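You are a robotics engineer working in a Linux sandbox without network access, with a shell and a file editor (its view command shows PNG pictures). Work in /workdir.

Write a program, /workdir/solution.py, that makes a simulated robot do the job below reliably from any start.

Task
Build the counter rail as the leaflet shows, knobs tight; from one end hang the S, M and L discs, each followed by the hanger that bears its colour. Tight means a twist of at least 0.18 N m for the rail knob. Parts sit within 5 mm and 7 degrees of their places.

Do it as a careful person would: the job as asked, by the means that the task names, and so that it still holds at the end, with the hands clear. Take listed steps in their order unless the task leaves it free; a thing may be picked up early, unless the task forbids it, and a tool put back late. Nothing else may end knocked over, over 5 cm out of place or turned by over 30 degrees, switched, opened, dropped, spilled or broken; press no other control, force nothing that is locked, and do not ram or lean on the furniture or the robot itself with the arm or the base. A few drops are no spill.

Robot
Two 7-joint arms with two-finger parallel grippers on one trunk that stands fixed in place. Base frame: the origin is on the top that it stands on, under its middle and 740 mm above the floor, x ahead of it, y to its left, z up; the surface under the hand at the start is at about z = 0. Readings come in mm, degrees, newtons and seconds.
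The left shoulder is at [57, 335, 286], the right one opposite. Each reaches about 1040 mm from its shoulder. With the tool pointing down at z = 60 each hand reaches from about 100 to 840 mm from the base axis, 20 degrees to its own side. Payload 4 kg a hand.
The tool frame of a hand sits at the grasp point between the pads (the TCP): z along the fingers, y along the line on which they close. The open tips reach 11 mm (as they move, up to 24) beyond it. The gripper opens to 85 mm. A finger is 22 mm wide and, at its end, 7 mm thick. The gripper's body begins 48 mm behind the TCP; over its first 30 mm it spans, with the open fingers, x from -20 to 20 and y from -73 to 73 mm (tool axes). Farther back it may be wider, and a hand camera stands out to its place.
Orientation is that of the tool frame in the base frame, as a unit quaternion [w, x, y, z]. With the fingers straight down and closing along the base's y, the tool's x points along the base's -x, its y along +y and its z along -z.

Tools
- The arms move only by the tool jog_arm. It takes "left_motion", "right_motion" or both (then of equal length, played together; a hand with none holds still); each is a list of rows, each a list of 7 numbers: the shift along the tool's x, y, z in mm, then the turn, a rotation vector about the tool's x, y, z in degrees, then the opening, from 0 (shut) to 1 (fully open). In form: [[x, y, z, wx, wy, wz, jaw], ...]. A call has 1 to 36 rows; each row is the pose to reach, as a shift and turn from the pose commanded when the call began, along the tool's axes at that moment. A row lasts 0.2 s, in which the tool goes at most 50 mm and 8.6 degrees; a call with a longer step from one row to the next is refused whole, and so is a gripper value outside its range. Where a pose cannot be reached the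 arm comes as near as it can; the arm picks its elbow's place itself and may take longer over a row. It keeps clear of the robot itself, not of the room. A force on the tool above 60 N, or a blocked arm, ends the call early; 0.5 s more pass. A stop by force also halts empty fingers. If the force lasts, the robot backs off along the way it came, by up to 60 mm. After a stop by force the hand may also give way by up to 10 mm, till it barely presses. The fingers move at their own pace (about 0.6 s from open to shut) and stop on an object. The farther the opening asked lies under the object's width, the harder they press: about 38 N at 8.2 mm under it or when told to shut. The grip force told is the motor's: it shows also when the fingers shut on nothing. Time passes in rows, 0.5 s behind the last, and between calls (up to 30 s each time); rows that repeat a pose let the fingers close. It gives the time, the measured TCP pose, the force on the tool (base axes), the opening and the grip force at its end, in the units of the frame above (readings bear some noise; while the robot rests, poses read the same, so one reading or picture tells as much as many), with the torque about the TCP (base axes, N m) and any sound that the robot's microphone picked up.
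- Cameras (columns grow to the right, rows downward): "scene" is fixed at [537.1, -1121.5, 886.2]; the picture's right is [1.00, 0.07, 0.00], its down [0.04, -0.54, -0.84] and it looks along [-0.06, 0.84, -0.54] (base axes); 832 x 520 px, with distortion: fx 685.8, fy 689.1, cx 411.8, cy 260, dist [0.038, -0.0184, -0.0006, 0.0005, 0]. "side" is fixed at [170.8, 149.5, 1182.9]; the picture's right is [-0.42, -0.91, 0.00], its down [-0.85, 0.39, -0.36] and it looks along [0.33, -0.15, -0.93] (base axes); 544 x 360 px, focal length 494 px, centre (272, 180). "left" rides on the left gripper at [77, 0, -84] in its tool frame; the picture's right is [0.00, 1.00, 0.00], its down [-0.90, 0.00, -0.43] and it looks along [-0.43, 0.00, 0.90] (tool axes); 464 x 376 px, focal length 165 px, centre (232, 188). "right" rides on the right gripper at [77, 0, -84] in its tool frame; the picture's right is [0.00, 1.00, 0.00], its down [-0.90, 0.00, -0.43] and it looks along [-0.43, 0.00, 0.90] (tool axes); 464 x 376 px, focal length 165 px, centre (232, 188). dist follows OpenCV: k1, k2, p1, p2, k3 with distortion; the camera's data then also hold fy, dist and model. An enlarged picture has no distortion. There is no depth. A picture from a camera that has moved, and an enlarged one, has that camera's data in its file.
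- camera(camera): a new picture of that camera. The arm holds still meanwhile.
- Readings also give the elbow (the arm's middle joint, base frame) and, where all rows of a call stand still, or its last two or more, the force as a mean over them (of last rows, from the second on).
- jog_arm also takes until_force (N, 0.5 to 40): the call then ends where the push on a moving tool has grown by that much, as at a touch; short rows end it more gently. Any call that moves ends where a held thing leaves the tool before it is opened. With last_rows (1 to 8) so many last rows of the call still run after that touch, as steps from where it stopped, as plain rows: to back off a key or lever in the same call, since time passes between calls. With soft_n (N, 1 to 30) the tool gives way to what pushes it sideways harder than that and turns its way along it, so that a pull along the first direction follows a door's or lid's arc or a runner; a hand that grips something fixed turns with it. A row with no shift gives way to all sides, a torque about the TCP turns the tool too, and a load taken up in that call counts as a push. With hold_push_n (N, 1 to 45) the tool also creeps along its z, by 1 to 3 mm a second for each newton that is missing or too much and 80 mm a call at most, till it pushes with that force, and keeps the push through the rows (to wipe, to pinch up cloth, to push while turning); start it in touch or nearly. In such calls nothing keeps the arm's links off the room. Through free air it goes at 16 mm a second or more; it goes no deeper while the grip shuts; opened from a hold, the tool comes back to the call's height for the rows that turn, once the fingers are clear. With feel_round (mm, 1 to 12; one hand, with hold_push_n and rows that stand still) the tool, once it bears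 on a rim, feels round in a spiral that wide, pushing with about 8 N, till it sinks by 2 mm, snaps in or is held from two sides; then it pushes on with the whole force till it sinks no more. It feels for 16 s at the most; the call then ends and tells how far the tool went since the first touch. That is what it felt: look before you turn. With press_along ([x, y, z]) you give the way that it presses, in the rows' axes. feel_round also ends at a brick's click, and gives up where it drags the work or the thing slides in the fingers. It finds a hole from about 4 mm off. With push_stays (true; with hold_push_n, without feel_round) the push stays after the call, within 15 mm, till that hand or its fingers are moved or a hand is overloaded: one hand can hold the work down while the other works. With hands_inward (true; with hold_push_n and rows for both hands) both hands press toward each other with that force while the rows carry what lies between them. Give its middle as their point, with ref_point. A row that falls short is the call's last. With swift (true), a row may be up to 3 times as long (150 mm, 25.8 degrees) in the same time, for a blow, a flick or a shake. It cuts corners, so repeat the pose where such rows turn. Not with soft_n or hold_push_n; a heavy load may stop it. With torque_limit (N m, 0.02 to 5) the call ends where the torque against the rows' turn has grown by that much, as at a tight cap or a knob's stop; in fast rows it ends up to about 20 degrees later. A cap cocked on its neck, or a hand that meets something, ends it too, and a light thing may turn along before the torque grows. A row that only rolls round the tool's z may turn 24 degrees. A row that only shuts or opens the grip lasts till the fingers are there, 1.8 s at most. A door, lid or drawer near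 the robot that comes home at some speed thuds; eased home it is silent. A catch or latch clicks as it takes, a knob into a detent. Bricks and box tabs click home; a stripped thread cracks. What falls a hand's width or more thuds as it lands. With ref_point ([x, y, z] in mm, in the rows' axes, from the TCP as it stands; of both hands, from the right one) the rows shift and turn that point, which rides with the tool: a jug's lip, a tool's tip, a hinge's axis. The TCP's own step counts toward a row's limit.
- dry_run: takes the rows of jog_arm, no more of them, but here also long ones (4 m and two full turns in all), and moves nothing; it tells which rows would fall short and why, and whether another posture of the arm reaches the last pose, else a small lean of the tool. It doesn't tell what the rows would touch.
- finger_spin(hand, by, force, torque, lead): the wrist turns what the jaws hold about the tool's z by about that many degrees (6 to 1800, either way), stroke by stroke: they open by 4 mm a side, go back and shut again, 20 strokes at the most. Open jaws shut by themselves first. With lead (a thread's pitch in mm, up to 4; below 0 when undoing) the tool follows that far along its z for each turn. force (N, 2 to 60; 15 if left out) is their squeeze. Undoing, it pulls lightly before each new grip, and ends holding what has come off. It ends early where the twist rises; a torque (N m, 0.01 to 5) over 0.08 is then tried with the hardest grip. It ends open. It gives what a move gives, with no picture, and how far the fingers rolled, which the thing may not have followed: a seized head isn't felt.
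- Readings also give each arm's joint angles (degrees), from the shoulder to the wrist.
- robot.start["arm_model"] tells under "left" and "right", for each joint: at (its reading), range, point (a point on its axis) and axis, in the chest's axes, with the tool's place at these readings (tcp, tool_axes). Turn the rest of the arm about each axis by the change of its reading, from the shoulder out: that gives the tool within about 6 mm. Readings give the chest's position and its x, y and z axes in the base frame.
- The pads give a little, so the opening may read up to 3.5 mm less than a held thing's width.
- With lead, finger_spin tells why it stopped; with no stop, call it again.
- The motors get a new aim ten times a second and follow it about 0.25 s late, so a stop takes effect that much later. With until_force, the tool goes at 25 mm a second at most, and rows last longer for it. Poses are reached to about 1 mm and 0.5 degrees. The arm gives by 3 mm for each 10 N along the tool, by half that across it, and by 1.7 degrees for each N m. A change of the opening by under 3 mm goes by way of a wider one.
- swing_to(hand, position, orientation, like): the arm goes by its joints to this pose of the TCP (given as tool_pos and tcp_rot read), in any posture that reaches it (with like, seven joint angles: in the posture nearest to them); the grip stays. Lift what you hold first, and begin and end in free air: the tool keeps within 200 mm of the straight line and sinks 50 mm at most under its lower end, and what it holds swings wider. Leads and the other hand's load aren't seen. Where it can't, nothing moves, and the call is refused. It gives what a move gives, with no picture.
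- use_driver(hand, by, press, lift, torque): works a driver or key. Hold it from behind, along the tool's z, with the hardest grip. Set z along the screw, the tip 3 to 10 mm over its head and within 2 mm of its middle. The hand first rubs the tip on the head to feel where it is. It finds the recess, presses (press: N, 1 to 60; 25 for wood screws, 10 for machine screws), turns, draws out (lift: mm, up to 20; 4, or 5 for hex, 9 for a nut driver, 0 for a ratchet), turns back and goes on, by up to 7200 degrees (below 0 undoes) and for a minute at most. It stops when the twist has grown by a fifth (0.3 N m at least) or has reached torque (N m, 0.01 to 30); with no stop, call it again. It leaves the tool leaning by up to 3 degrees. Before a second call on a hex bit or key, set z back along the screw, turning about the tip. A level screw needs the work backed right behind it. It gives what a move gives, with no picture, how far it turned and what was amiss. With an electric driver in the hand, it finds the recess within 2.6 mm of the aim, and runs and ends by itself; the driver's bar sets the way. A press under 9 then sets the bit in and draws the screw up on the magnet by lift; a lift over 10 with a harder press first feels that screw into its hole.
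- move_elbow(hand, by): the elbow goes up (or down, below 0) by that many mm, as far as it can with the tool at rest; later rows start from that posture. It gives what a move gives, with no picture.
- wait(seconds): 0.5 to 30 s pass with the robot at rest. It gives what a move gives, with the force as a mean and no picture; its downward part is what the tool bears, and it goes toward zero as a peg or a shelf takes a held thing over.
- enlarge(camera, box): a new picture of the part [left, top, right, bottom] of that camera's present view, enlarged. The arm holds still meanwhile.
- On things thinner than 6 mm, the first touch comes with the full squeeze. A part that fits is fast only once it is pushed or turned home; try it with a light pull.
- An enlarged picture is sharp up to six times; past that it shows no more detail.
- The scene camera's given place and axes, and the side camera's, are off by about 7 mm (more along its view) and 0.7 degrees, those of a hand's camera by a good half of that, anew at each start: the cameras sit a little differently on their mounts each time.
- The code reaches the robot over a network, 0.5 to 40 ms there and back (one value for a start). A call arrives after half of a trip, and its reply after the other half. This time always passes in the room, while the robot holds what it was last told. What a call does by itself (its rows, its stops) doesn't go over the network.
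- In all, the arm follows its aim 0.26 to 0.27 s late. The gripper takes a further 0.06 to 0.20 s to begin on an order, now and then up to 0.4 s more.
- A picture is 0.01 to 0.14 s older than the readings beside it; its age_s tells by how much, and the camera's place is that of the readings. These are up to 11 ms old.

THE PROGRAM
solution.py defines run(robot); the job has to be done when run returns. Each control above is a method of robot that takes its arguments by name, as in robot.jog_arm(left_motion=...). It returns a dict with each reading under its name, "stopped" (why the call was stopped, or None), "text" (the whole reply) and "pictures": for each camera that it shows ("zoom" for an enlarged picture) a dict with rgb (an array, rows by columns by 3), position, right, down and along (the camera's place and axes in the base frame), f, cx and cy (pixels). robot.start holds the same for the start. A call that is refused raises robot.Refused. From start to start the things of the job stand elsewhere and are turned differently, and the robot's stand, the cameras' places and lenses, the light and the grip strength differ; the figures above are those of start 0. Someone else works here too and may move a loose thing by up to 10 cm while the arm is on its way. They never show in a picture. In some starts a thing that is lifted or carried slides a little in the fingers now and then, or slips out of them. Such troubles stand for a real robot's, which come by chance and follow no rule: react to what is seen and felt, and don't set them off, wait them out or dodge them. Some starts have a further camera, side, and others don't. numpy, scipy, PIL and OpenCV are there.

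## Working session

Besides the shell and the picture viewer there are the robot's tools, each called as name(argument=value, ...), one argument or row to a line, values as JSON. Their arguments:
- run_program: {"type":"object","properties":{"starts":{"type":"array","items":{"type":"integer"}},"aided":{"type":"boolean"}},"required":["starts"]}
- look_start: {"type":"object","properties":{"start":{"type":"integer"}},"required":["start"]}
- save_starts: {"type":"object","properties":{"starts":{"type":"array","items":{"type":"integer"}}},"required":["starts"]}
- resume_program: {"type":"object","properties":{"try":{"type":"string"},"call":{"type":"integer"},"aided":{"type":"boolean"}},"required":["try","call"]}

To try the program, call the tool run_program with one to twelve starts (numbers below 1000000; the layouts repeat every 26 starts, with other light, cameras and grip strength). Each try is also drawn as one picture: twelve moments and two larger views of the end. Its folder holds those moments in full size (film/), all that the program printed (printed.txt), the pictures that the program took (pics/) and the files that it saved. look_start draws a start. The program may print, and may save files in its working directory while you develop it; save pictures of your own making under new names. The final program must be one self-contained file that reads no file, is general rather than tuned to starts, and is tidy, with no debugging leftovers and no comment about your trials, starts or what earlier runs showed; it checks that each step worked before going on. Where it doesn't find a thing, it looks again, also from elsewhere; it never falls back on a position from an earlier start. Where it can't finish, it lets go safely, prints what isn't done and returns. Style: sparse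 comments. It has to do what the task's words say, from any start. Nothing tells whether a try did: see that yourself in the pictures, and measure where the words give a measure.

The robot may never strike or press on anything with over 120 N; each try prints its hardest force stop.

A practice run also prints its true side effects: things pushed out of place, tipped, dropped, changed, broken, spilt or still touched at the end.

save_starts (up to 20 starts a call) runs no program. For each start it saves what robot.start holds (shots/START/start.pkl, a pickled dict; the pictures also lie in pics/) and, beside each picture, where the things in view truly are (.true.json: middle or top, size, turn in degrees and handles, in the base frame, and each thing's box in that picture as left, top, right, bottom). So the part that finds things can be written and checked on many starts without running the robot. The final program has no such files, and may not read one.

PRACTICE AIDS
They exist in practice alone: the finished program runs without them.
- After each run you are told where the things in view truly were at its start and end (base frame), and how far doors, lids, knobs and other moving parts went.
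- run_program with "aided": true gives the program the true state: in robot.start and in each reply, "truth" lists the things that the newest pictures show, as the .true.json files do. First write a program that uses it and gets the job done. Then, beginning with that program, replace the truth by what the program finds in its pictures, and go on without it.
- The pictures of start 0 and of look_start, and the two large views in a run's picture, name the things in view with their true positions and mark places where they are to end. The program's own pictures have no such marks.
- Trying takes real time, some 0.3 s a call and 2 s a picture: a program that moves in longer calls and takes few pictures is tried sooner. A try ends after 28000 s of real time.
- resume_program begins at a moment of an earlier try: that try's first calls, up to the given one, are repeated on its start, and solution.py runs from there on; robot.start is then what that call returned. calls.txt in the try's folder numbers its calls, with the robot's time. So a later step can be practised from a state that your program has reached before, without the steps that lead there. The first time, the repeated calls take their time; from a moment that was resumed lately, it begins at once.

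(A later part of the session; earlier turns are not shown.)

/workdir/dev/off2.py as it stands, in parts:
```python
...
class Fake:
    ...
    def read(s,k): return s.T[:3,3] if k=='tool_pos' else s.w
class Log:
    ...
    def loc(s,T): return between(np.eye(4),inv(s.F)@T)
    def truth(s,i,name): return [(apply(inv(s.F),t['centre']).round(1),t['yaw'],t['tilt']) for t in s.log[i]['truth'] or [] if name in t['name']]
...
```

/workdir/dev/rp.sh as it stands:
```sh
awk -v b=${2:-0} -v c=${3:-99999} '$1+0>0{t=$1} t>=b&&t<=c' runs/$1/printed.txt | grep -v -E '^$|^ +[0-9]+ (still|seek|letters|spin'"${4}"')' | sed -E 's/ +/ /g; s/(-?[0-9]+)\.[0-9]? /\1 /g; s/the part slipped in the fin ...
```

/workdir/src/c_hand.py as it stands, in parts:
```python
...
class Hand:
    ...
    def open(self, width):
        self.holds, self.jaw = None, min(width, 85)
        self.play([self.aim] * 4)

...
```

run_program(
  starts=[100,101,102,103,104,105,106,107],
  aided=true,
)

```text
start 100: the program ran to its end; ended at 1474 s after 1204 calls; force stops 0; side effects: none; picture: runs/037_start100/film.png
truly, at the start (base frame, mm): rail upright middle [629.0, 290.0, 117.0], turned 45.0 degrees; rail upright middle [693.0, 353.0, 117.0], turned 45.0 degrees; notched bar middle [580.0, -57.0, 29.0], turned 45.0 degrees; yellow size disc middle [774.0, 293.0, 48.0], turned 45.0 degrees; small child hanger middle [266.0, -215.0, 86.0], turned 45.0 degrees; green size disc middle [697.0, 216.0, 48.0], turned 45.0 degrees; medium child hanger middle [227.0, -254.0, 86.0], turned 45.0 degrees; red size disc middle [735.0, 254.0, 48.0], turned 45.0 degrees; large child hanger middle [304.0, -176.0, 86.0], turned 45.0 degrees; rail knob middle [774.0, 145.0, 25.0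], turned 45.0 degrees; rail knob middle [838.0, 208.0, 25.0], turned 45.0 degrees; rail foot middle [488.0, 35.0, 26.0], turned 45.0 degrees; rail board middle [502.0, 21.0, 32.0], turned 45.0 degrees
truly, at the end (base frame, mm): rail upright middle [563.0, -293.0, -21.0], turned 75.0 degrees; rail upright middle [604.0, 79.0, 53.0], turned -96.0 degrees; notched bar middle [504.0, -106.0, 54.0], turned 85.0 degrees; yellow size disc middle [482.0, -228.0, 42.0], turned 109.0 degrees; small child hanger middle [266.0, -215.0, 86.0], turned 45.0 degrees; green size disc middle [494.0, -139.0, 53.0], turned 132.0 degrees; medium child hanger middle [227.0, -254.0, 86.0], turned 45.0 degrees; red size disc middle [548.0, -55.0, 13.0], turned -54.0 degrees; large child hanger middle [305.0, -176.0, 86.0], turned 45.0 degrees; rail knob middle [467.0, -294.0, 41.0], turned 173.0 degrees; rail knob middle [496.0, 82.0, 90.0], turned -117.0 degrees; rail leaflet middle [314.0, 261.0, 133.0], turned 51.0 degrees

start 101: the program ran to its end; ended at 1477 s after 1225 calls; force stops 0; side effects: none; picture: runs/037_start101/film.png
truly, at the start (base frame, mm): rail upright middle [629.0, 290.0, 117.0], turned 45.0 degrees; rail upright middle [693.0, 353.0, 117.0], turned 45.0 degrees; notched bar middle [580.0, -57.0, 29.0], turned 45.0 degrees; yellow size disc middle [774.0, 293.0, 48.0], turned 45.0 degrees; small child hanger middle [266.0, -215.0, 86.0], turned 45.0 degrees; green size disc middle [697.0, 216.0, 48.0], turned 45.0 degrees; medium child hanger middle [227.0, -254.0, 86.0], turned 45.0 degrees; red size disc middle [735.0, 254.0, 48.0], turned 45.0 degrees; large child hanger middle [304.0, -176.0, 86.0], turned 45.0 degrees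; rail knob middle [774.0, 145.0, 25.0], turned 45.0 degrees; rail knob middle [838.0, 208.0, 25.0], turned 45.0 degrees; rail foot middle [488.0, 35.0, 26.0], turned 45.0 degrees; rail board middle [502.0, 21.0, 32.0], turned 45.0 degrees
truly, at the end (base frame, mm): rail upright middle [353.0, -99.0, 121.0], turned 45.0 degrees; rail upright middle [622.0, 170.0, 121.0], turned -45.0 degrees; notched bar middle [488.0, 35.0, 205.0], turned 45.0 degrees; yellow size disc middle [696.0, 229.0, 48.0], turned 45.0 degrees; small child hanger middle [433.0, -16.0, 139.0], turned 45.0 degrees; green size disc middle [696.0, 216.0, 48.0], turned 45.0 degrees; medium child hanger middle [504.0, 54.0, 139.0], turned 45.0 degrees; red size disc middle [636.0, 220.0, 33.0], turned 45.0 degrees; large child hanger middle [575.0, 125.0, 139.0], turned 45.0 degrees; rail knob middle [353.0, -99.0, 235.0], turned 173.0 degrees; rail knob middle [622.0, 170.0, 235.0], turned -90.0 degrees; rail leaflet middle [257.0, 217.0, 133.0], turned 45.0 degrees

start 102: the program ran to its end; ended at 2325 s after 1804 calls; force stops 3, the hardest at 79 N; side effects: none; picture: runs/037_start102/film.png
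truly, at the start (base frame, mm): rail upright middle [629.0, 290.0, 117.0], turned 45.0 degrees; rail upright middle [693.0, 353.0, 117.0], turned 45.0 degrees; notched bar middle [580.0, -57.0, 29.0], turned 45.0 degrees; yellow size disc middle [774.0, 293.0, 48.0], turned 45.0 degrees; small child hanger middle [266.0, -215.0, 86.0], turned 45.0 degrees; green size disc middle [697.0, 216.0, 48.0], turned 45.0 degrees; medium child hanger middle [227.0, -254.0, 86.0], turned 45.0 degrees; red size disc middle [735.0, 254.0, 48.0], turned 45.0 degrees; large child hanger middle [304.0, -176.0, 86.0], turned 45.0 degrees; rail knob middle [774.0, 145.0, 25.0], turned 45.0 degrees; rail knob middle [838.0, 208.0, 25.0], turned 45.0 degrees; rail foot middle [488.0, 35.0, 26.0], turned 45.0 degrees; rail board middle [502.0, 21.0, 32.0], turned 45.0 degrees
truly, at the end (base frame, mm): rail upright middle [382.0, -86.0, 49.0], turned -176.0 degrees; rail upright middle [657.0, 200.0, 121.0], turned -44.0 degrees; notched bar middle [493.0, 99.0, 45.0], turned 83.0 degrees; yellow size disc middle [533.0, 19.0, 43.0], turned -106.0 degrees; small child hanger middle [390.0, 24.0, 46.0], turned -89.0 degrees; green size disc middle [527.0, 102.0, 50.0], turned -173.0 degrees; medium child hanger middle [571.0, 109.0, 57.0], turned 118.0 degrees; red size disc middle [571.0, 116.0, 43.0], turned -121.0 degrees; large child hanger middle [305.0, -176.0, 86.0], turned 45.0 degrees; rail knob middle [496.0, -91.0, 49.0], turned -93.0 degrees; rail knob middle [516.0, 419.0, 14.0], turned -144.0 degrees; rail leaflet middle [315.0, 241.0, 133.0], turned 46.0 degrees

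start 103: the program ran to its end; ended at 189 s after 154 calls; force stops 0; side effects: rail post0 is still touched; counter rail leaflet is still touched; picture: runs/037_start103/film.png
truly, at the start (base frame, mm): rail upright middle [629.0, 290.0, 117.0], turned 45.0 degrees; rail upright middle [693.0, 353.0, 117.0], turned 45.0 degrees; notched bar middle [580.0, -57.0, 29.0], turned 45.0 degrees; yellow size disc middle [774.0, 293.0, 48.0], turned 45.0 degrees; small child hanger middle [266.0, -215.0, 86.0], turned 45.0 degrees; green size disc middle [697.0, 216.0, 48.0], turned 45.0 degrees; medium child hanger middle [227.0, -254.0, 86.0], turned 45.0 degrees; red size disc middle [735.0, 254.0, 48.0], turned 45.0 degrees; large child hanger middle [304.0, -176.0, 86.0], turned 45.0 degrees; rail knob middle [774.0, 145.0, 25.0], turned 45.0 degrees; rail knob middle [838.0, 208.0, 25.0], turned 45.0 degrees; rail foot middle [488.0, 35.0, 26.0], turned 45.0 degrees; rail board middle [502.0, 21.0, 32.0], turned 45.0 degrees
truly, at the end (base frame, mm): rail upright middle [317.0, -132.0, 211.0], turned -16.0 degrees; rail upright middle [693.0, 353.0, 117.0], turned 45.0 degrees; notched bar middle [580.0, -57.0, 29.0], turned 45.0 degrees; yellow size disc middle [774.0, 293.0, 48.0], turned 45.0 degrees; small child hanger middle [266.0, -215.0, 86.0], turned 45.0 degrees; green size disc middle [697.0, 216.0, 48.0], turned 45.0 degrees; medium child hanger middle [227.0, -254.0, 86.0], turned 45.0 degrees; red size disc middle [735.0, 254.0, 48.0], turned 45.0 degrees; large child hanger middle [303.0, -178.0, 86.0], turned 45.0 degrees; rail knob middle [774.0, 145.0, 25.0], turned 45.0 degrees; rail knob middle [838.0, 208.0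, 25.0], turned 45.0 degrees; rail foot middle [488.0, 35.0, 26.0], turned 45.0 degrees; rail board middle [502.0, 21.0, 32.0], turned 45.0 degrees; rail leaflet middle [274.0, 231.0, 133.0], turned 44.0 degrees

start 104: the program ran to its end; ended at 1687 s after 1358 calls; force stops 0; side effects: none; picture: runs/037_start104/film.png
truly, at the start (base frame, mm): rail upright middle [629.0, 290.0, 117.0], turned 45.0 degrees; rail upright middle [693.0, 354.0, 117.0], turned 45.0 degrees; notched bar middle [580.0, -57.0, 29.0], turned 45.0 degrees; yellow size disc middle [774.0, 293.0, 48.0], turned 45.0 degrees; small child hanger middle [266.0, -215.0, 86.0], turned 45.0 degrees; green size disc middle [697.0, 216.0, 48.0], turned 45.0 degrees; medium child hanger middle [227.0, -254.0, 86.0], turned 45.0 degrees; red size disc middle [735.0, 255.0, 48.0], turned 45.0 degrees; large child hanger middle [304.0, -176.0, 86.0], turned 45.0 degrees; rail knob middle [774.0, 145.0, 25.0], turned 45.0 degrees; rail knob middle [838.0, 209.0, 25.0], turned 45.0 degrees; rail foot middle [488.0, 35.0, 26.0], turned 45.0 degrees; rail board middle [502.0, 21.0, 32.0], turned 45.0 degrees
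truly, at the end (base frame, mm): rail upright middle [268.0, 57.0, 37.0], turned -42.0 degrees; rail upright middle [542.0, -182.0, 33.0], turned -125.0 degrees; notched bar middle [349.0, -129.0, 52.0], turned -41.0 degrees; yellow size disc middle [656.0, 198.0, 34.0], turned 45.0 degrees; small child hanger middle [356.0, -95.0, 50.0], turned -109.0 degrees; green size disc middle [404.0, -199.0, 13.0], turned -167.0 degrees; medium child hanger middle [476.0, -3.0, 50.0], turned 64.0 degrees; red size disc middle [457.0, -232.0, 47.0], turned -24.0 degrees; large child hanger middle [482.0, -43.0, 55.0], turned 169.0 degrees; rail knob middle [189.0, -20.0, 67.0], turned 110.0 degrees; rail knob middle [477.0, -275.0, 48.0], turned 150.0 degrees; rail leaflet middle [279.0, 216.0, 133.0], turned 46.0 degrees

start 105: the program ran to its end; ended at 1843 s after 1298 calls; force stops 6, the hardest at 75 N; side effects: none; picture: runs/037_start105/film.png
truly, at the start (base frame, mm): rail upright middle [629.0, 290.0, 117.0], turned 45.0 degrees; rail upright middle [693.0, 353.0, 117.0], turned 45.0 degrees; notched bar middle [580.0, -57.0, 29.0], turned 45.0 degrees; yellow size disc middle [774.0, 293.0, 48.0], turned 45.0 degrees; small child hanger middle [266.0, -215.0, 86.0], turned 45.0 degrees; green size disc middle [697.0, 216.0, 48.0], turned 45.0 degrees; medium child hanger middle [227.0, -254.0, 86.0], turned 45.0 degrees; red size disc middle [735.0, 254.0, 48.0], turned 45.0 degrees; large child hanger middle [304.0, -176.0, 86.0], turned 45.0 degrees; rail knob middle [774.0, 145.0, 25.0], turned 45.0 degrees; rail knob middle [838.0, 208.0, 25.0], turned 45.0 degrees; rail foot middle [488.0, 35.0, 26.0], turned 45.0 degrees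; rail board middle [502.0, 21.0, 32.0], turned 45.0 degrees
truly, at the end (base frame, mm): rail upright middle [353.0, -99.0, 121.0], turned 45.0 degrees; rail upright middle [622.0, 170.0, 121.0], turned -45.0 degrees; notched bar middle [488.0, 36.0, 205.0], turned 45.0 degrees; yellow size disc middle [398.0, -53.0, 202.0], turned 45.0 degrees; small child hanger middle [434.0, -15.0, 139.0], turned 45.0 degrees; green size disc middle [470.0, 18.0, 202.0], turned 45.0 degrees; medium child hanger middle [506.0, 54.0, 139.0], turned 45.0 degrees; red size disc middle [542.0, 89.0, 202.0], turned 45.0 degrees; large child hanger middle [238.0, 74.0, 9.0], turned -41.0 degrees; rail knob middle [353.0, -99.0, 235.0], turned 157.0 degrees; rail knob middle [622.0, 170.0, 235.0], turned 145.0 degrees; rail leaflet middle [253.0, 280.0, 133.0], turned 22.0 degrees

start 106: the program ran to its end; ended at 2123 s after 1675 calls; force stops 0; side effects: hanger medium on the floor; disc large on the floor; picture: runs/037_start106/film.png
truly, at the start (base frame, mm): rail upright middle [629.0, 290.0, 117.0], turned 45.0 degrees; rail upright middle [693.0, 353.0, 117.0], turned 45.0 degrees; notched bar middle [580.0, -57.0, 29.0], turned 45.0 degrees; yellow size disc middle [774.0, 293.0, 48.0], turned 45.0 degrees; small child hanger middle [266.0, -215.0, 86.0], turned 45.0 degrees; green size disc middle [697.0, 216.0, 48.0], turned 45.0 degrees; medium child hanger middle [227.0, -254.0, 86.0], turned 45.0 degrees; red size disc middle [735.0, 254.0, 48.0], turned 45.0 degrees; large child hanger middle [304.0, -176.0, 86.0], turned 45.0 degrees; rail knob middle [774.0, 145.0, 25.0], turned 45.0 degrees; rail knob middle [838.0, 208.0,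 25.0], turned 45.0 degrees; rail foot middle [488.0, 35.0, 26.0], turned 45.0 degrees; rail board middle [502.0, 21.0, 32.0], turned 45.0 degrees
truly, at the end (base frame, mm): rail upright middle [519.0, -178.0, 104.0], turned 68.0 degrees; rail upright middle [607.0, 193.0, 121.0], turned -41.0 degrees; notched bar middle [551.0, 11.0, 197.0], turned 74.0 degrees; yellow size disc middle [516.0, -111.0, 187.0], turned 75.0 degrees; small child hanger middle [385.0, -65.0, 50.0], turned 49.0 degrees; green size disc middle [545.0, -13.0, 193.0], turned 87.0 degrees; medium child hanger middle [1212.0, -621.0, -731.0], turned -74.0 degrees; red size disc middle [1306.0, -673.0, -738.0], turned 82.0 degrees; large child hanger middle [305.0, -176.0, 86.0], turned 45.0 degrees; rail knob middle [492.0, -169.0, 215.0], turned -165.0 degrees; rail knob middle [603.0, 193.0, 235.0], turned -98.0 degrees; rail leaflet middle [262.0, 213.0, 133.0], turned 43.0 degrees

start 107: the program ran to its end; ended at 1468 s after 1193 calls; force stops 0; side effects: none; picture: runs/037_start107/film.png
truly, at the start (base frame, mm): rail upright middle [594.0, 254.0, 117.0], turned 45.0 degrees; rail upright middle [658.0, 318.0, 117.0], turned 45.0 degrees; notched bar middle [544.0, -92.0, 29.0], turned 45.0 degrees; yellow size disc middle [739.0, 258.0, 48.0], turned 45.0 degrees; small child hanger middle [230.0, -251.0, 86.0], turned 45.0 degrees; green size disc middle [661.0, 180.0, 48.0], turned 45.0 degrees; medium child hanger middle [191.0, -290.0, 86.0], turned 45.0 degrees; red size disc middle [700.0, 219.0, 48.0], turned 45.0 degrees; large child hanger middle [269.0, -212.0, 86.0], turned 45.0 degrees; rail knob middle [739.0, 109.0, 25.0],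 turned 45.0 degrees; rail knob middle [803.0, 173.0, 25.0], turned 45.0 degrees; rail foot middle [453.0, 0.0, 26.0], turned 45.0 degrees; rail board middle [467.0, -14.0, 32.0], turned 45.0 degrees
truly, at the end (base frame, mm): rail upright middle [318.0, -134.0, 121.0], turned 45.0 degrees; rail upright middle [587.0, 134.0, 121.0], turned 45.0 degrees; notched bar middle [453.0, 0.0, 205.0], turned 45.0 degrees; yellow size disc middle [366.0, -87.0, 202.0], turned 45.0 degrees; small child hanger middle [398.0, -51.0, 139.0], turned 45.0 degrees; green size disc middle [436.0, -18.0, 202.0], turned 46.0 degrees; medium child hanger middle [469.0, 19.0, 139.0], turned 45.0 degrees; red size disc middle [507.0, 53.0, 202.0], turned 45.0 degrees; large child hanger middle [540.0, 90.0, 139.0], turned 45.0 degrees; rail knob middle [318.0, -134.0, 235.0], turned 152.0 degrees; rail knob middle [587.0, 134.0, 235.0], turned -160.0 degrees; rail leaflet middle [242.0, 205.0, 133.0], turned 34.0 degrees
```

```bash
cd /workdir; echo == 103; grep -v '^$' runs/037_start103/printed.txt | tail -16 | cut -c1-200; for s in 100 101; do echo "== $s"; sh dev/rp.sh 037_start$s 380 99999 '|guess|elbow' | sed 's/ size disc//; s/TRUTH None/T/' | head -60; done
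```

```text
== 103
   179 feel    first upright [-161.1    3.5  257.8  -69.1    0.3  162.5] 0.75 pics 85-87 -0.20 5.80
first upright: there is no free place
   182 feel    first upright [-161.6    3.4  257.7  -69.3   -0.6  162.5] 0.71 pics 88-90 -1.10 5.80
first upright: there is no free place
   184 feel    first upright [-161.8    3.5  257.7  -69.4   -1.4  162.6] 0.72 pics 91-93 -1.60 5.80
first upright: there is no free place
   186 feel    first upright [-161.5    3.7  257.7  -69.6   -2.1  162.7] 0.73 pics 94-96 -1.00 5.80
first upright: there is no free place
   189 feel    first upright [-161.1    3.8  257.7  -69.6   -2.8  162.8] 0.80 pics 97-99 -0.40 5.80
first upright: there is no free place
GAVE UP first upright steps
Stopped, as steps.
Stopped, as there is no free place.
Not done: first upright, second upright, bar, first knob, second knob, yellow disc, green disc, red disc, yellow hanger, green hanger, red hanger
RSS 296 CPU 76
END 188.9 ['first upright', 'second upright', 'bar', 'first knob', 'second knob', 'yellow disc', 'green disc', 'red disc', 'yellow hanger', 'green hanger', 'red hanger'] 
== 100
 381 feel yellow disc [385 -18 96 0 -0 -0.3] 0.63
 388 FORCED DROP at [170 -0 316.8]
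yellow disc: slip
 435 T yellow [159 0 209 ] yaw -3.00 tilt 0 152
 464 inspect yellow disc [160 0 208 0 -0 -2.8] 0.45
 464 choose yellow disc left [160 -0 253 -123 130 0.3] 4 34.50
 468 spot yellow disc [160 0 208 -0 -1 -3.5] 0.58
 473 spot yellow disc [162 -1 208 0 -0 -3.1] 0.39
 477 feel yellow disc [160 0 221 -1 -0 -3.8] 0.51
 486 feel yellow disc [-124 0 261 2 -0 -0.1] 0.55
 495 lower yellow disc [-124 -0 201 0 0 -0.2] 0 -1.00
 499 spot yellow disc [-124 -0 200 0 -0 -0.2] 0.60
 499 choose green disc left [274 -23 81 -123 124 5.7] 4 6.00
 507 spot green disc [276 -19 47 -1 -0 179.3] 0.55
 512 spot green disc [276 -19 47 -2 -0 178.4] 0.49
 517 feel green disc [276 -19 97 -2 -0 178.8] 0.66
 530 feel green disc [-24 -0 261 0 0 179.8] 0.62
 539 lower green disc [-23 -0 205 -0 0 179.8] 0 3.46
 543 spot green disc [-24 -0 201 -0 0 179.4] 0.62
 543 choose red disc left [329 -19 81 -127 127 -0.3] 4 0.00
 548 spot red disc [330 -19 47 -1 -0 179.3] 0.56
 553 spot red disc [331 -19 47 -1 -0 178.9] 0.47
 558 feel red disc [331 -20 98 -1 -1 179 ] 0.64
 562 FORCED DROP at [237 -1 257.9]
red disc: slip
 608 T red [222 -2 42 ] yaw 0.00 tilt 36 203
 647 inspect red disc [222 -3 42 0 -36 -0.3] 0.51
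 647 choose red disc right [201 -32 69 -100 79 3.4] 4 74.50
 669 spot red disc [221 -3 42 -0 -36 -0.3] 0.60
 673 spot red disc [221 -3 42 -0 -36 -0.3] 0.43
 677 feel red disc [221 -4 55 -0 -36 -0.6] 0.57
 677 offer red disc right [-81 32 340 -51 124 22.9] [-40 72 332 138 57 -61.3]
 689 feel red disc [-58 55 310 7 -3 -44.7] 0.54
 689 choose red disc left [-41 72 332 138 57 -61 ] 4 55.00
 695 spot red disc [-58 54 309 7 -2 -45.5] 0.60
 699 spot red disc [-58 54 310 7 -2 -45.5] 0.34
 717 feel red disc [-51 61 306 23 -9 -46.3] 0.36
 717 offer red disc left [-81 32 340 104 44 -98 ] [-124 -10 331 -36 88 33.9]
 722 feel red disc [-99 14 333 -13 5 -45.4] 0.35
 722 choose red disc right [-123 -9 327 -30 74 36.8] 4 0.00
 733 spot red disc [-99 13 335 -13 5 -45 ] 0.36
 737 spot red disc [-99 13 335 -13 5 -45.2] 0.33
 750 feel red disc [-102 11 344 1 -0 -45.3] 0.48
 750 offer red disc right [-24 -24 340 -61 105 -6.9] [12 19 347 123 32 -44.8]
 754 feel red disc [0 -6 330 -55 -8 -53.7] 0.54
 754 choose red disc left [12 19 347 123 32 -45.2] 4 6.00
 760 spot red disc [0 -7 330 -55 -8 -53.9] 0.50
 764 spot red disc [0 -7 330 -55 -8 -54.1] 0.29
 781 feel red disc [-1 -11 327 -62 -4 -55.9] 0.26
 781 put red disc [29 -120 45 -20 -52 56.8] 58.31 68
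red disc: the red disc is not seen in the hand
 885 inspect yellow disc [-134 -0 202 -0 0 -0.4] 0.41
 908 inspect green disc [-34 -1 202 0 0 179.5] 0.49
 908 T rail upright [-198 0 121 ] yaw -1.00 tilt 0 260
 908 T rail upright [180 -3 121 ] yaw -91.00 tilt 0 260
 908 T notched bar [-9 -1 205 ] yaw -1.00 tilt 0 260
 908 T red [12 -134 13 ] yaw -13.00 tilt 90 260
 908 T rail knob [-198 0 235 ] yaw 112.00 tilt 0 260
 908 T rail knob [179 -2 235 ] yaw -133.00 tilt 0 260
 950 inspect red disc [13 -134 13 -23 -87 -22.4] 0.41
== 101
 382 FORCED DROP at [294 -8 187.3]
yellow disc: slip
 428 T yellow [289 -9 47 ] yaw 0.00 tilt 20 152
 459 inspect yellow disc [290 -10 46 -0 -19 0 ] 0.48
 459 choose yellow disc left [300 -8 53 148 -23 -37.7] 76 72.00
 466 spot yellow disc [290 -10 46 -0 -18 -0.3] 0.25
yellow disc: the yellow disc is not where it was
 511 T yellow [289 -9 47 ] yaw 0.00 tilt 20 182
 541 inspect yellow disc [290 -10 46 -0 -19 0.1] 0.48
 541 choose yellow disc left [306 -7 54 134 -32 -34.2] 76 94.40
 548 spot yellow disc [290 -10 46 -0 -19 -0.6] 0.25
yellow disc: the yellow disc is not where it was
GAVE UP yellow disc searches
 548 choose green disc left [274 -23 81 -123 124 6.4] 4 6.00
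 557 spot green disc [273 -19 48 -1 -0 -179.2] 0.55
 561 spot green disc [271 -19 48 -1 -0 -178.8] 0.26
green disc: the fingers closed to 10 mm, not to 4
 617 T yellow [284 -9 48 ] yaw 0.00 tilt 7 215
 617 T green [275 -19 48 ] yaw 0.00 tilt 0 215
 658 inspect green disc [275 -19 47 -0 -0 0.1] 0.34
 658 choose green disc left [275 -8 78 116 -116 21.4] 4 20.00
 668 spot green disc [275 -19 47 -0 0 0.1] 0.62
 673 spot green disc [274 -21 48 -0 1 0.3] 0.54
green disc: the fingers closed to 11 mm, not to 4
 729 T yellow [284 -9 48 ] yaw 0.00 tilt 6 246
 729 T green [274 -19 48 ] yaw 0.00 tilt 0 246
 760 inspect green disc [274 -19 47 6 -0 -0 ] 0.37
 760 choose green disc left [274 -23 80 -124 -124 -7.2] 4 0.00
 773 spot green disc [275 -19 47 6 -0 0.4] 0.56
 778 spot green disc [275 -19 47 6 -1 1.1] 0.52
green disc: the fingers closed to 11 mm, not to 4
GAVE UP green disc searches
 786 choose red disc left [329 -19 80 127 -127 0.1] 4 0.00
 800 spot red disc [329 -19 47 -0 0 0.2] 0.51
 804 spot red disc [329 -19 47 -0 0 0.6] 0.53
 809 feel red disc [329 -20 98 0 0 0.2] 0.57
 813 FORCED DROP at [259 -6 218.6]
red disc: slip
 859 T yellow [284 -9 48 ] yaw 0.00 tilt 7 282
 859 T green [274 -19 48 ] yaw 0.00 tilt 0 282
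 859 T red [235 26 33 ] yaw 0.00 tilt 93 282
 900 inspect red disc [235 25 33 -47 96 87.7] 0.63
 900 choose red disc left [246 21 46 132 -78 -21.9] 76 61.40
 906 spot red disc [235 25 32 -47 97 86.7] 0.39
 911 spot red disc [235 25 32 -47 97 86.7] 0.19
red disc: the red disc is not where it was
 960 T yellow [284 -9 48 ] yaw 0.00 tilt 7 313
 960 T green [274 -19 48 ] yaw 0.00 tilt 0 313
 960 T red [235 26 33 ] yaw 0.00 tilt 93 313
 996 inspect red disc [235 25 33 -86 -43 -46.9] 0.60
GAVE UP red disc the red disc cannot be reached
 996 choose yellow hanger left [-333 9 155 112 -112 25.4] 6 0.00
 1004 spot yellow hanger [-333 -19 139 -0 1 -0 ] 0.69
 1009 spot yellow hanger [-332 -19 139 -0 1 -0 ] 0.74
 1016 feel yellow hanger [-332 -18 209 -0 1 0 ] 0.66
 1025 feel yellow hanger [-74 89 335 38 -0 -0.1] 0.72
 1031 feel yellow hanger [-74 18 273 34 -0 -0 ] 0.68
 1043 lower yellow hanger [-75 -1 191 -0 0 -0.2] 0 0.15
 1048 spot yellow hanger [-75 -0 191 3 0 -0.1] 0.74
 1048 choose green hanger left [-388 9 155 112 -112 25.5] 6 0.00
```

```bash
cd /workdir; grep -v '^$' runs/037_start103/printed.txt | grep -v seek | head -14 | cut -c1-170; sed -n 100,135p runs/037_start103/calls.txt | cut -c1-120 | tr '\n' ';'; echo; for s in 100; do echo "== $s"; sh dev/rp.sh 037_start$s 940 99999 '|guess|elbow' | sed 's/ size disc//; s/TRUTH None/T/' | head -30; done
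```

```text
    70 letters None [('yellow', [0.83, -0.12, 0.49]), ('green', [0.13, 1.44, 0.16]), ('red', [0.59, 0.39, 2.37])]
    70 choose  first upright left [ 280.    80.   184.1 -128.1  126.3   -0. ] 16 0.00
   127 spot    first upright [280.   79.9 189.4  -0.    0.1 -89.1] 0.71 pics 61-64
   131 spot    first upright [280.   80.1 189.4   0.2   0.3 -89.2] 0.79 pics 65-66
   136 feel    first upright [280.3  80.1 230.5   0.1   0.1 -89. ] 0.71 pics 67-70 -1.30 16.20
first upright: the part slipped in the fingers
   146 feel    first upright [-191.1   26.5  225.6   75.9   75.6  -64.6] 0.65 pics 71-74 -0.30 5.80
   155 elbow left [ -18.   99. -102.   98.   30.   46.   65.] [  5.  51. -24.  99. -67.  75. 144.]
   163 feel    first upright [-148.3   -0.3  247.6  102.9   -0.5 -147.5] 0.59 pics 75-78 -1.10 5.80
   171 SHORT left [-190.    3.  284.   -1.  -56.   -0.] [  7.  83. -39.  79. -64.  99. 144.]
first upright: stopped in row 16 (left hand): the arm was blocked (upper arm on something outside); the commanded pose is now the measured one
   172 feel    first upright [-159.9    3.2  257.9  -68.7    1.4  162.5] 0.69 pics 79-81 -1.70 5.80
first upright: there is no free place
   177 feel    first upright [-160.6    3.4  257.8  -68.5    0.9  162.6] 0.73 pics 82-84 -0.50 5.80
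100 131.2 s jog_arm;101 131.3 s enlarge;102 131.3 s enlarge;103 133.4 s jog_arm;104 135.5 s jog_arm;105 136.5 s jog_arm;106 136.5 s enlarge;107 136.6 s enlarge;108 136.6 s enlarge;109 136.7 s enlarge;110 142.1 s jog_arm;111 145.1 s jog_arm;112 146.1 s jog_arm;113 146.1 s enlarge;114 146.1 s enlarge;115 146.2 s enlarge;116 146.2 s enlarge;117 154.8 s jog_arm;118 159.4 s move_elbow;119 160.9 s jog_arm;120 161.7 s swing_to;121 162.7 s jog_arm;122 162.7 s enlarge;123 162.8 s enlarge;124 162.8 s enlarge;125 162.9 s enlarge;126 170.8 s jog_arm;127 171.8 s jog_arm;128 171.8 s enlarge;129 171.8 s enlarge;130 171.9 s enlarge;131 176.6 s jog_arm;132 176.6 s enlarge;133 176.7 s enlarge;134 176.7 s enlarge;135 179.1 s jog_arm;
== 100
 950 inspect red disc [13 -134 13 -23 -87 -22.4] 0.41
 950 choose yellow disc left [-134 -0 247 126 -127 -0 ] 4 34.50
 955 spot yellow disc [-133 0 201 0 -0 -0.8] 0.58
 959 spot yellow disc [-133 0 201 0 -0 -1.8] 0.45
 963 feel yellow disc [-133 -0 213 0 -0 -1.4] 0.56
 970 feel yellow disc [-124 0 261 0 -0 0.1] 0.61
 978 lower yellow disc [-124 -0 208 -0 0 0.1] 0 6.76
 982 spot yellow disc [-124 -0 208 0 -0 -0.1] 0.59
 982 choose yellow disc left [-124 -0 241 -127 127 -0.3] 4 0.00
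 985 spot yellow disc [-124 0 208 0 -0 -0.2] 0.55
 989 spot yellow disc [-124 0 208 0 -0 -0.7] 0.51
 993 feel yellow disc [-123 -0 221 -1 -0 -0.6] 0.58
 999 feel yellow disc [-124 -0 261 1 -0 0 ] 0.62
 1007 lower yellow disc [-124 -0 208 0 -0 -0.1] 0 6.70
 1011 spot yellow disc [-123 0 207 0 -0 -0.1] 0.62
 1011 choose yellow disc left [-124 0 241 -126 126 -0.1] 4 0.00
 1014 spot yellow disc [-123 0 208 1 -1 -0.4] 0.52
 1018 spot yellow disc [-124 -1 208 1 -0 -0.4] 0.34
 1022 feel yellow disc [-123 -0 220 -1 -1 -0.7] 0.54
 1028 feel yellow disc [-124 -0 261 1 -0 -0.3] 0.56
 1036 lower yellow disc [-123 -0 208 -0 -0 -0.1] 0 6.70
 1040 spot yellow disc [-123 -0 208 0 -0 -0.6] 0.57
 1040 choose yellow disc left [-123 -0 241 -126 127 -0.3] 4 0.00
 1043 spot yellow disc [-123 0 208 0 -0 -0.5] 0.50
 1047 spot yellow disc [-122 -0 207 1 -1 -1.6] 0.41
 1051 feel yellow disc [-122 -0 220 -0 -1 -1.3] 0.56
 1057 feel yellow disc [-124 -0 262 1 -0 0 ] 0.62
 1065 lower yellow disc [-124 -1 208 0 -0 0 ] 0 6.37
 1069 spot yellow disc [-124 -0 208 0 -0 -0 ] 0.57
 1069 choose yellow disc left [-124 -0 241 -126 126 -0.1] 4 0.00
```

View /workdir/runs/037_start103/film.png

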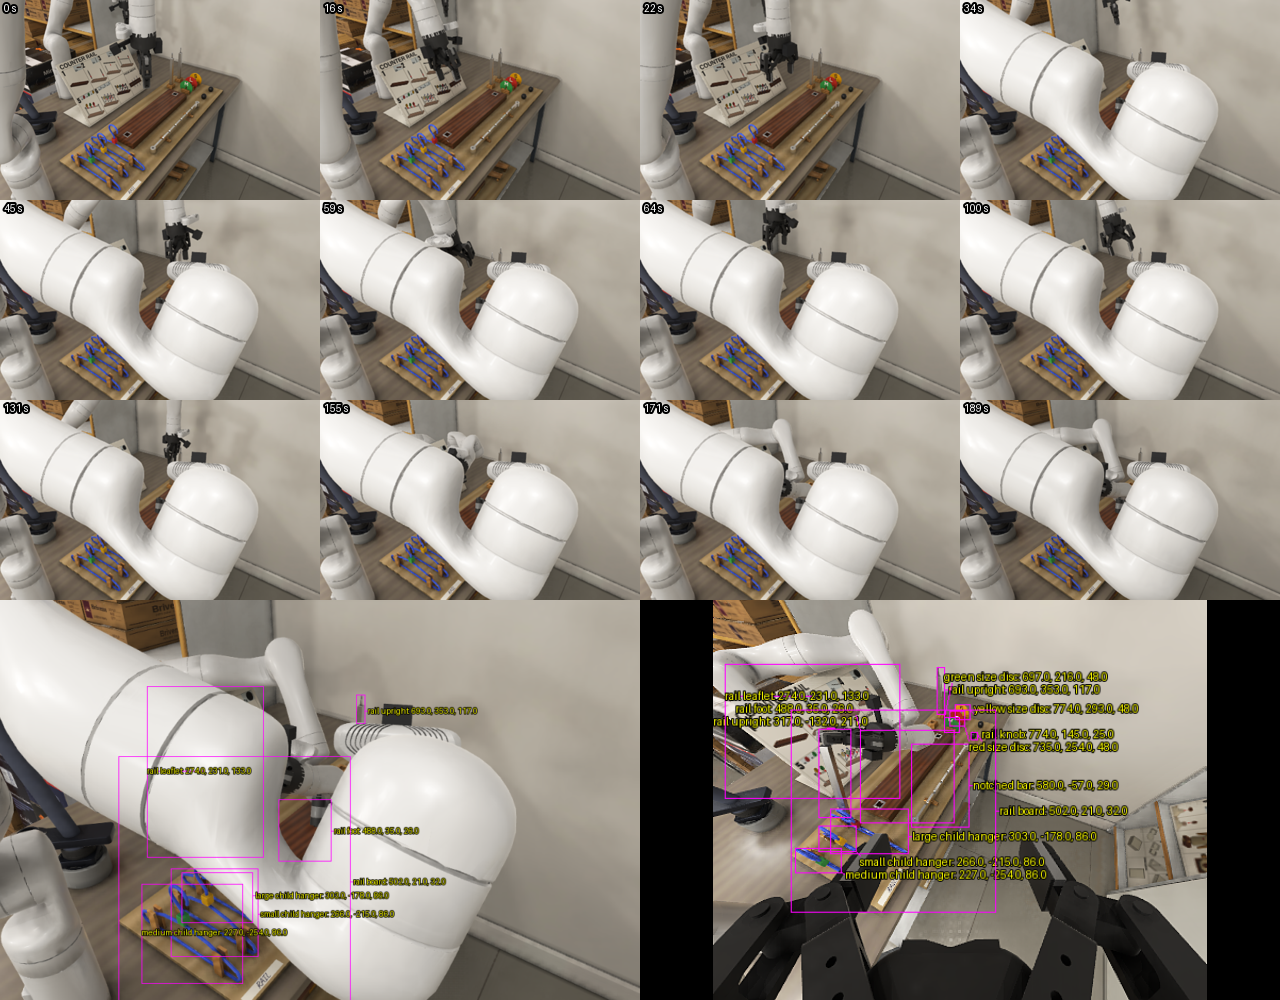

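```bash
cd /workdir; export OMP_NUM_THREADS=1 OPENBLAS_NUM_THREADS=1; cat dev/show.py dev/mont.py; python - <<'E'
exec(open('/workdir/dev/off2.py').read())
G=Log('037_start103')
for i in (67,71,75,79): print(i,G.loc(G.log[i]['tools']['left'][0]),G.truth(i,'upright'))
E
python dev/show.py 037_start103 71 74 2>&1 | tail -3
```

```text
exec(open('/workdir/dev/off2.py').read())
G=Log(sys.argv[1]); idx=eval(sys.argv[2]); ims=[]
for i in idx:
    items=[(shape_of(n),r[0]) for w,n,r,_ in G.notes if w in('spot','feel') and r[0] is not None and i in r[2]]
    ims.append(draw(G[i],items[:1],str(i)))
montage(ims,int(sys.argv[3]) if len(sys.argv)>3 else 4,'pics/m.png',float(sys.argv[4]) if len(sys.argv)>4 else 0.75)
import sys, pickle, numpy as np, cv2
def montage(ims, cols, path, scale=1.0):
    h=max(i.shape[0] for i in ims); w=max(i.shape[1] for i in ims)
    rows=(len(ims)+cols-1)//cols
    M=np.zeros((rows*h,cols*w,3),np.uint8)
    for k,i in enumerate(ims): M[k//cols*h:k//cols*h+i.shape[0],k%cols*w:k%cols*w+i.shape[1]]=i
    if scale!=1: M=cv2.resize(M,None,fx=scale,fy=scale,interpolation=cv2.INTER_AREA if scale<1 else cv2.INTER_CUBIC)
    cv2.imwrite(path,M[:,:,::-1])
def label(im,t):
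    im=np.ascontiguousarray(im).copy(); cv2.putText(im,t,(3,14),0,0.5,(0,0,0),3); cv2.putText(im,t,(3,14),0,0.5,(255,255,0),1); return im
if __name__=='__main__':
    L=pickle.load(open(sys.argv[1],'rb'))
    idx=eval(sys.argv[2]) if len(sys.argv)>2 else range(len(L))
    cols=int(sys.argv[3]) if len(sys.argv)>3 else 4
    sc=float(sys.argv[4]) if len(sys.argv)>4 else 1
    montage([label(L[i]['pic']['rgb'],f"{i} {L[i]['tag']}") for i in idx],cols,'pics/m.png',sc)
67 [ 280.    80.   223.6 -128.   126.2    0.3] [(array([279.6,  80. , 156.9]), 45.0, 0), (array([369.4,  79.3, 116.9]), 45.0, 0)]
71 [-191.6   -0.5  225.4 -127.1  127.2    0.3] [(array([-192.1,   32.6,  122.9]), 45.0, 21), (array([369.4,  79.3, 116.9]), 45.0, 0)]
75 [-186.3    0.8  259.4   -0.1  -81.5    0. ] [(array([-228.1,    0.7,  174.9]), -15.0, 14), (array([369.4,  79.3, 116.9]), 45.0, 0)]
79 [-189.9    3.2  284.    -1.3  -56.1    0.1] [(array([-239.4,    2.2,  210.9]), -16.0, 22), (array([369.4,  79.3, 116.9]), 45.0, 0)]
    for i in idx:
             ^^^
TypeError: 'int' object is not iterable
```

```bash
cd /workdir; ls; wc -l src/*.py; cat mk.sh; cat src/a_base.py
```

```text
dev
mk.sh
pics
runs
shots
solution.py
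src
src_v1
src_v2
start0
survey.py
   98 src/a_base.py
  164 src/b_shapes.py
  218 src/b_sight.py
   82 src/b_survey.py
  192 src/c_hand.py
  253 src/d_parts.py
  604 src/e_job.py
 1611 total
cd /workdir; cat src/a_base.py src/b_shapes.py src/b_sight.py src/b_survey.py src/c_hand.py src/d_parts.py src/e_job.py "$@" > solution.py; python -c "import ast;exec(open('solution.py').read())" && wc -l solution.py
"""Builds the counter rail, then hangs the size discs and the hangers on it.

The left hand mounts; the right hand gives a second view, and helps to regrasp what has been dropped.
Poses are 4x4 matrices, in mm and degrees.
"""
import collections
import contextlib
import dataclasses
import functools
import itertools

import cv2
import numpy as np
from scipy import ndimage
from scipy.spatial import cKDTree
from scipy.spatial.distance import cdist
from scipy.spatial.transform import Rotation


class Trouble(Exception):
    """A step did not go as planned."""


class DeadEnd(Exception):
    """The job cannot be finished."""


# Geometry

def shift(x=0.0, y=0.0, z=0.0):
    T = np.eye(4)
    T[:3, 3] = x, y, z
    return T


def turn(x=0.0, y=0.0, z=0.0):
    T = np.eye(4)
    T[:3, :3] = Rotation.from_rotvec([x, y, z], degrees=True).as_matrix()
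    return T


def placed(T, point):
    T = T.copy()
    T[:3, 3] = point
    return T


def at_height(T, z):
    return placed(T, [*T[:2, 3], z])


def aligned(a, b):
    """The least turn that takes the direction a to b."""
    return turn(*Rotation.align_vectors([b], [a])[0].as_rotvec(degrees=True))


def nudged(T, step):
    """T shifted and turned about its own origin, along the base's axes."""
    return placed(turn(*step[3:]) @ T, T[:3, 3] + step[:3])


def between(A, B):
    """The step that nudges A to B."""
    return np.r_[B[:3, 3] - A[:3, 3], Rotation.from_matrix(B[:3, :3] @ A[:3, :3].T).as_rotvec(degrees=True)]


def spaced(poses, most):
    """The poses after the first, with more put in so that no step is over `most` mm, and with no repeats."""
    steps = [(A, between(A, B)) for A, B in zip(poses, poses[1:])]
    return [nudged(A, step * t) for A, step in steps if norm(step) > 0.01 for t in np.linspace(0, 1, 2 + int(norm(step[:3]) / most))[1:]]


def apply(T, points):
    return np.asarray(points, float) @ T[:3, :3].T + T[:3, 3]


def unit(v):
    return v / np.maximum(np.linalg.norm(v, axis=-1, keepdims=True), 1e-9)


def angle(a, b):
    return np.degrees(np.arccos(np.clip(unit(a) @ unit(b), -1, 1)))


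def wrap(degrees):
    return (degrees + 180) % 360 - 180


def heading(T):
    return np.degrees(np.arctan2(T[1, 0] - T[0, 1], T[0, 0] + T[1, 1]))


def down(yaw):
    return turn(z=yaw) @ turn(y=180)


inv, norm = np.linalg.inv, np.linalg.norm
UP, NOTHING = np.array([0, 0, 1.0]), np.zeros((0, 3))
```

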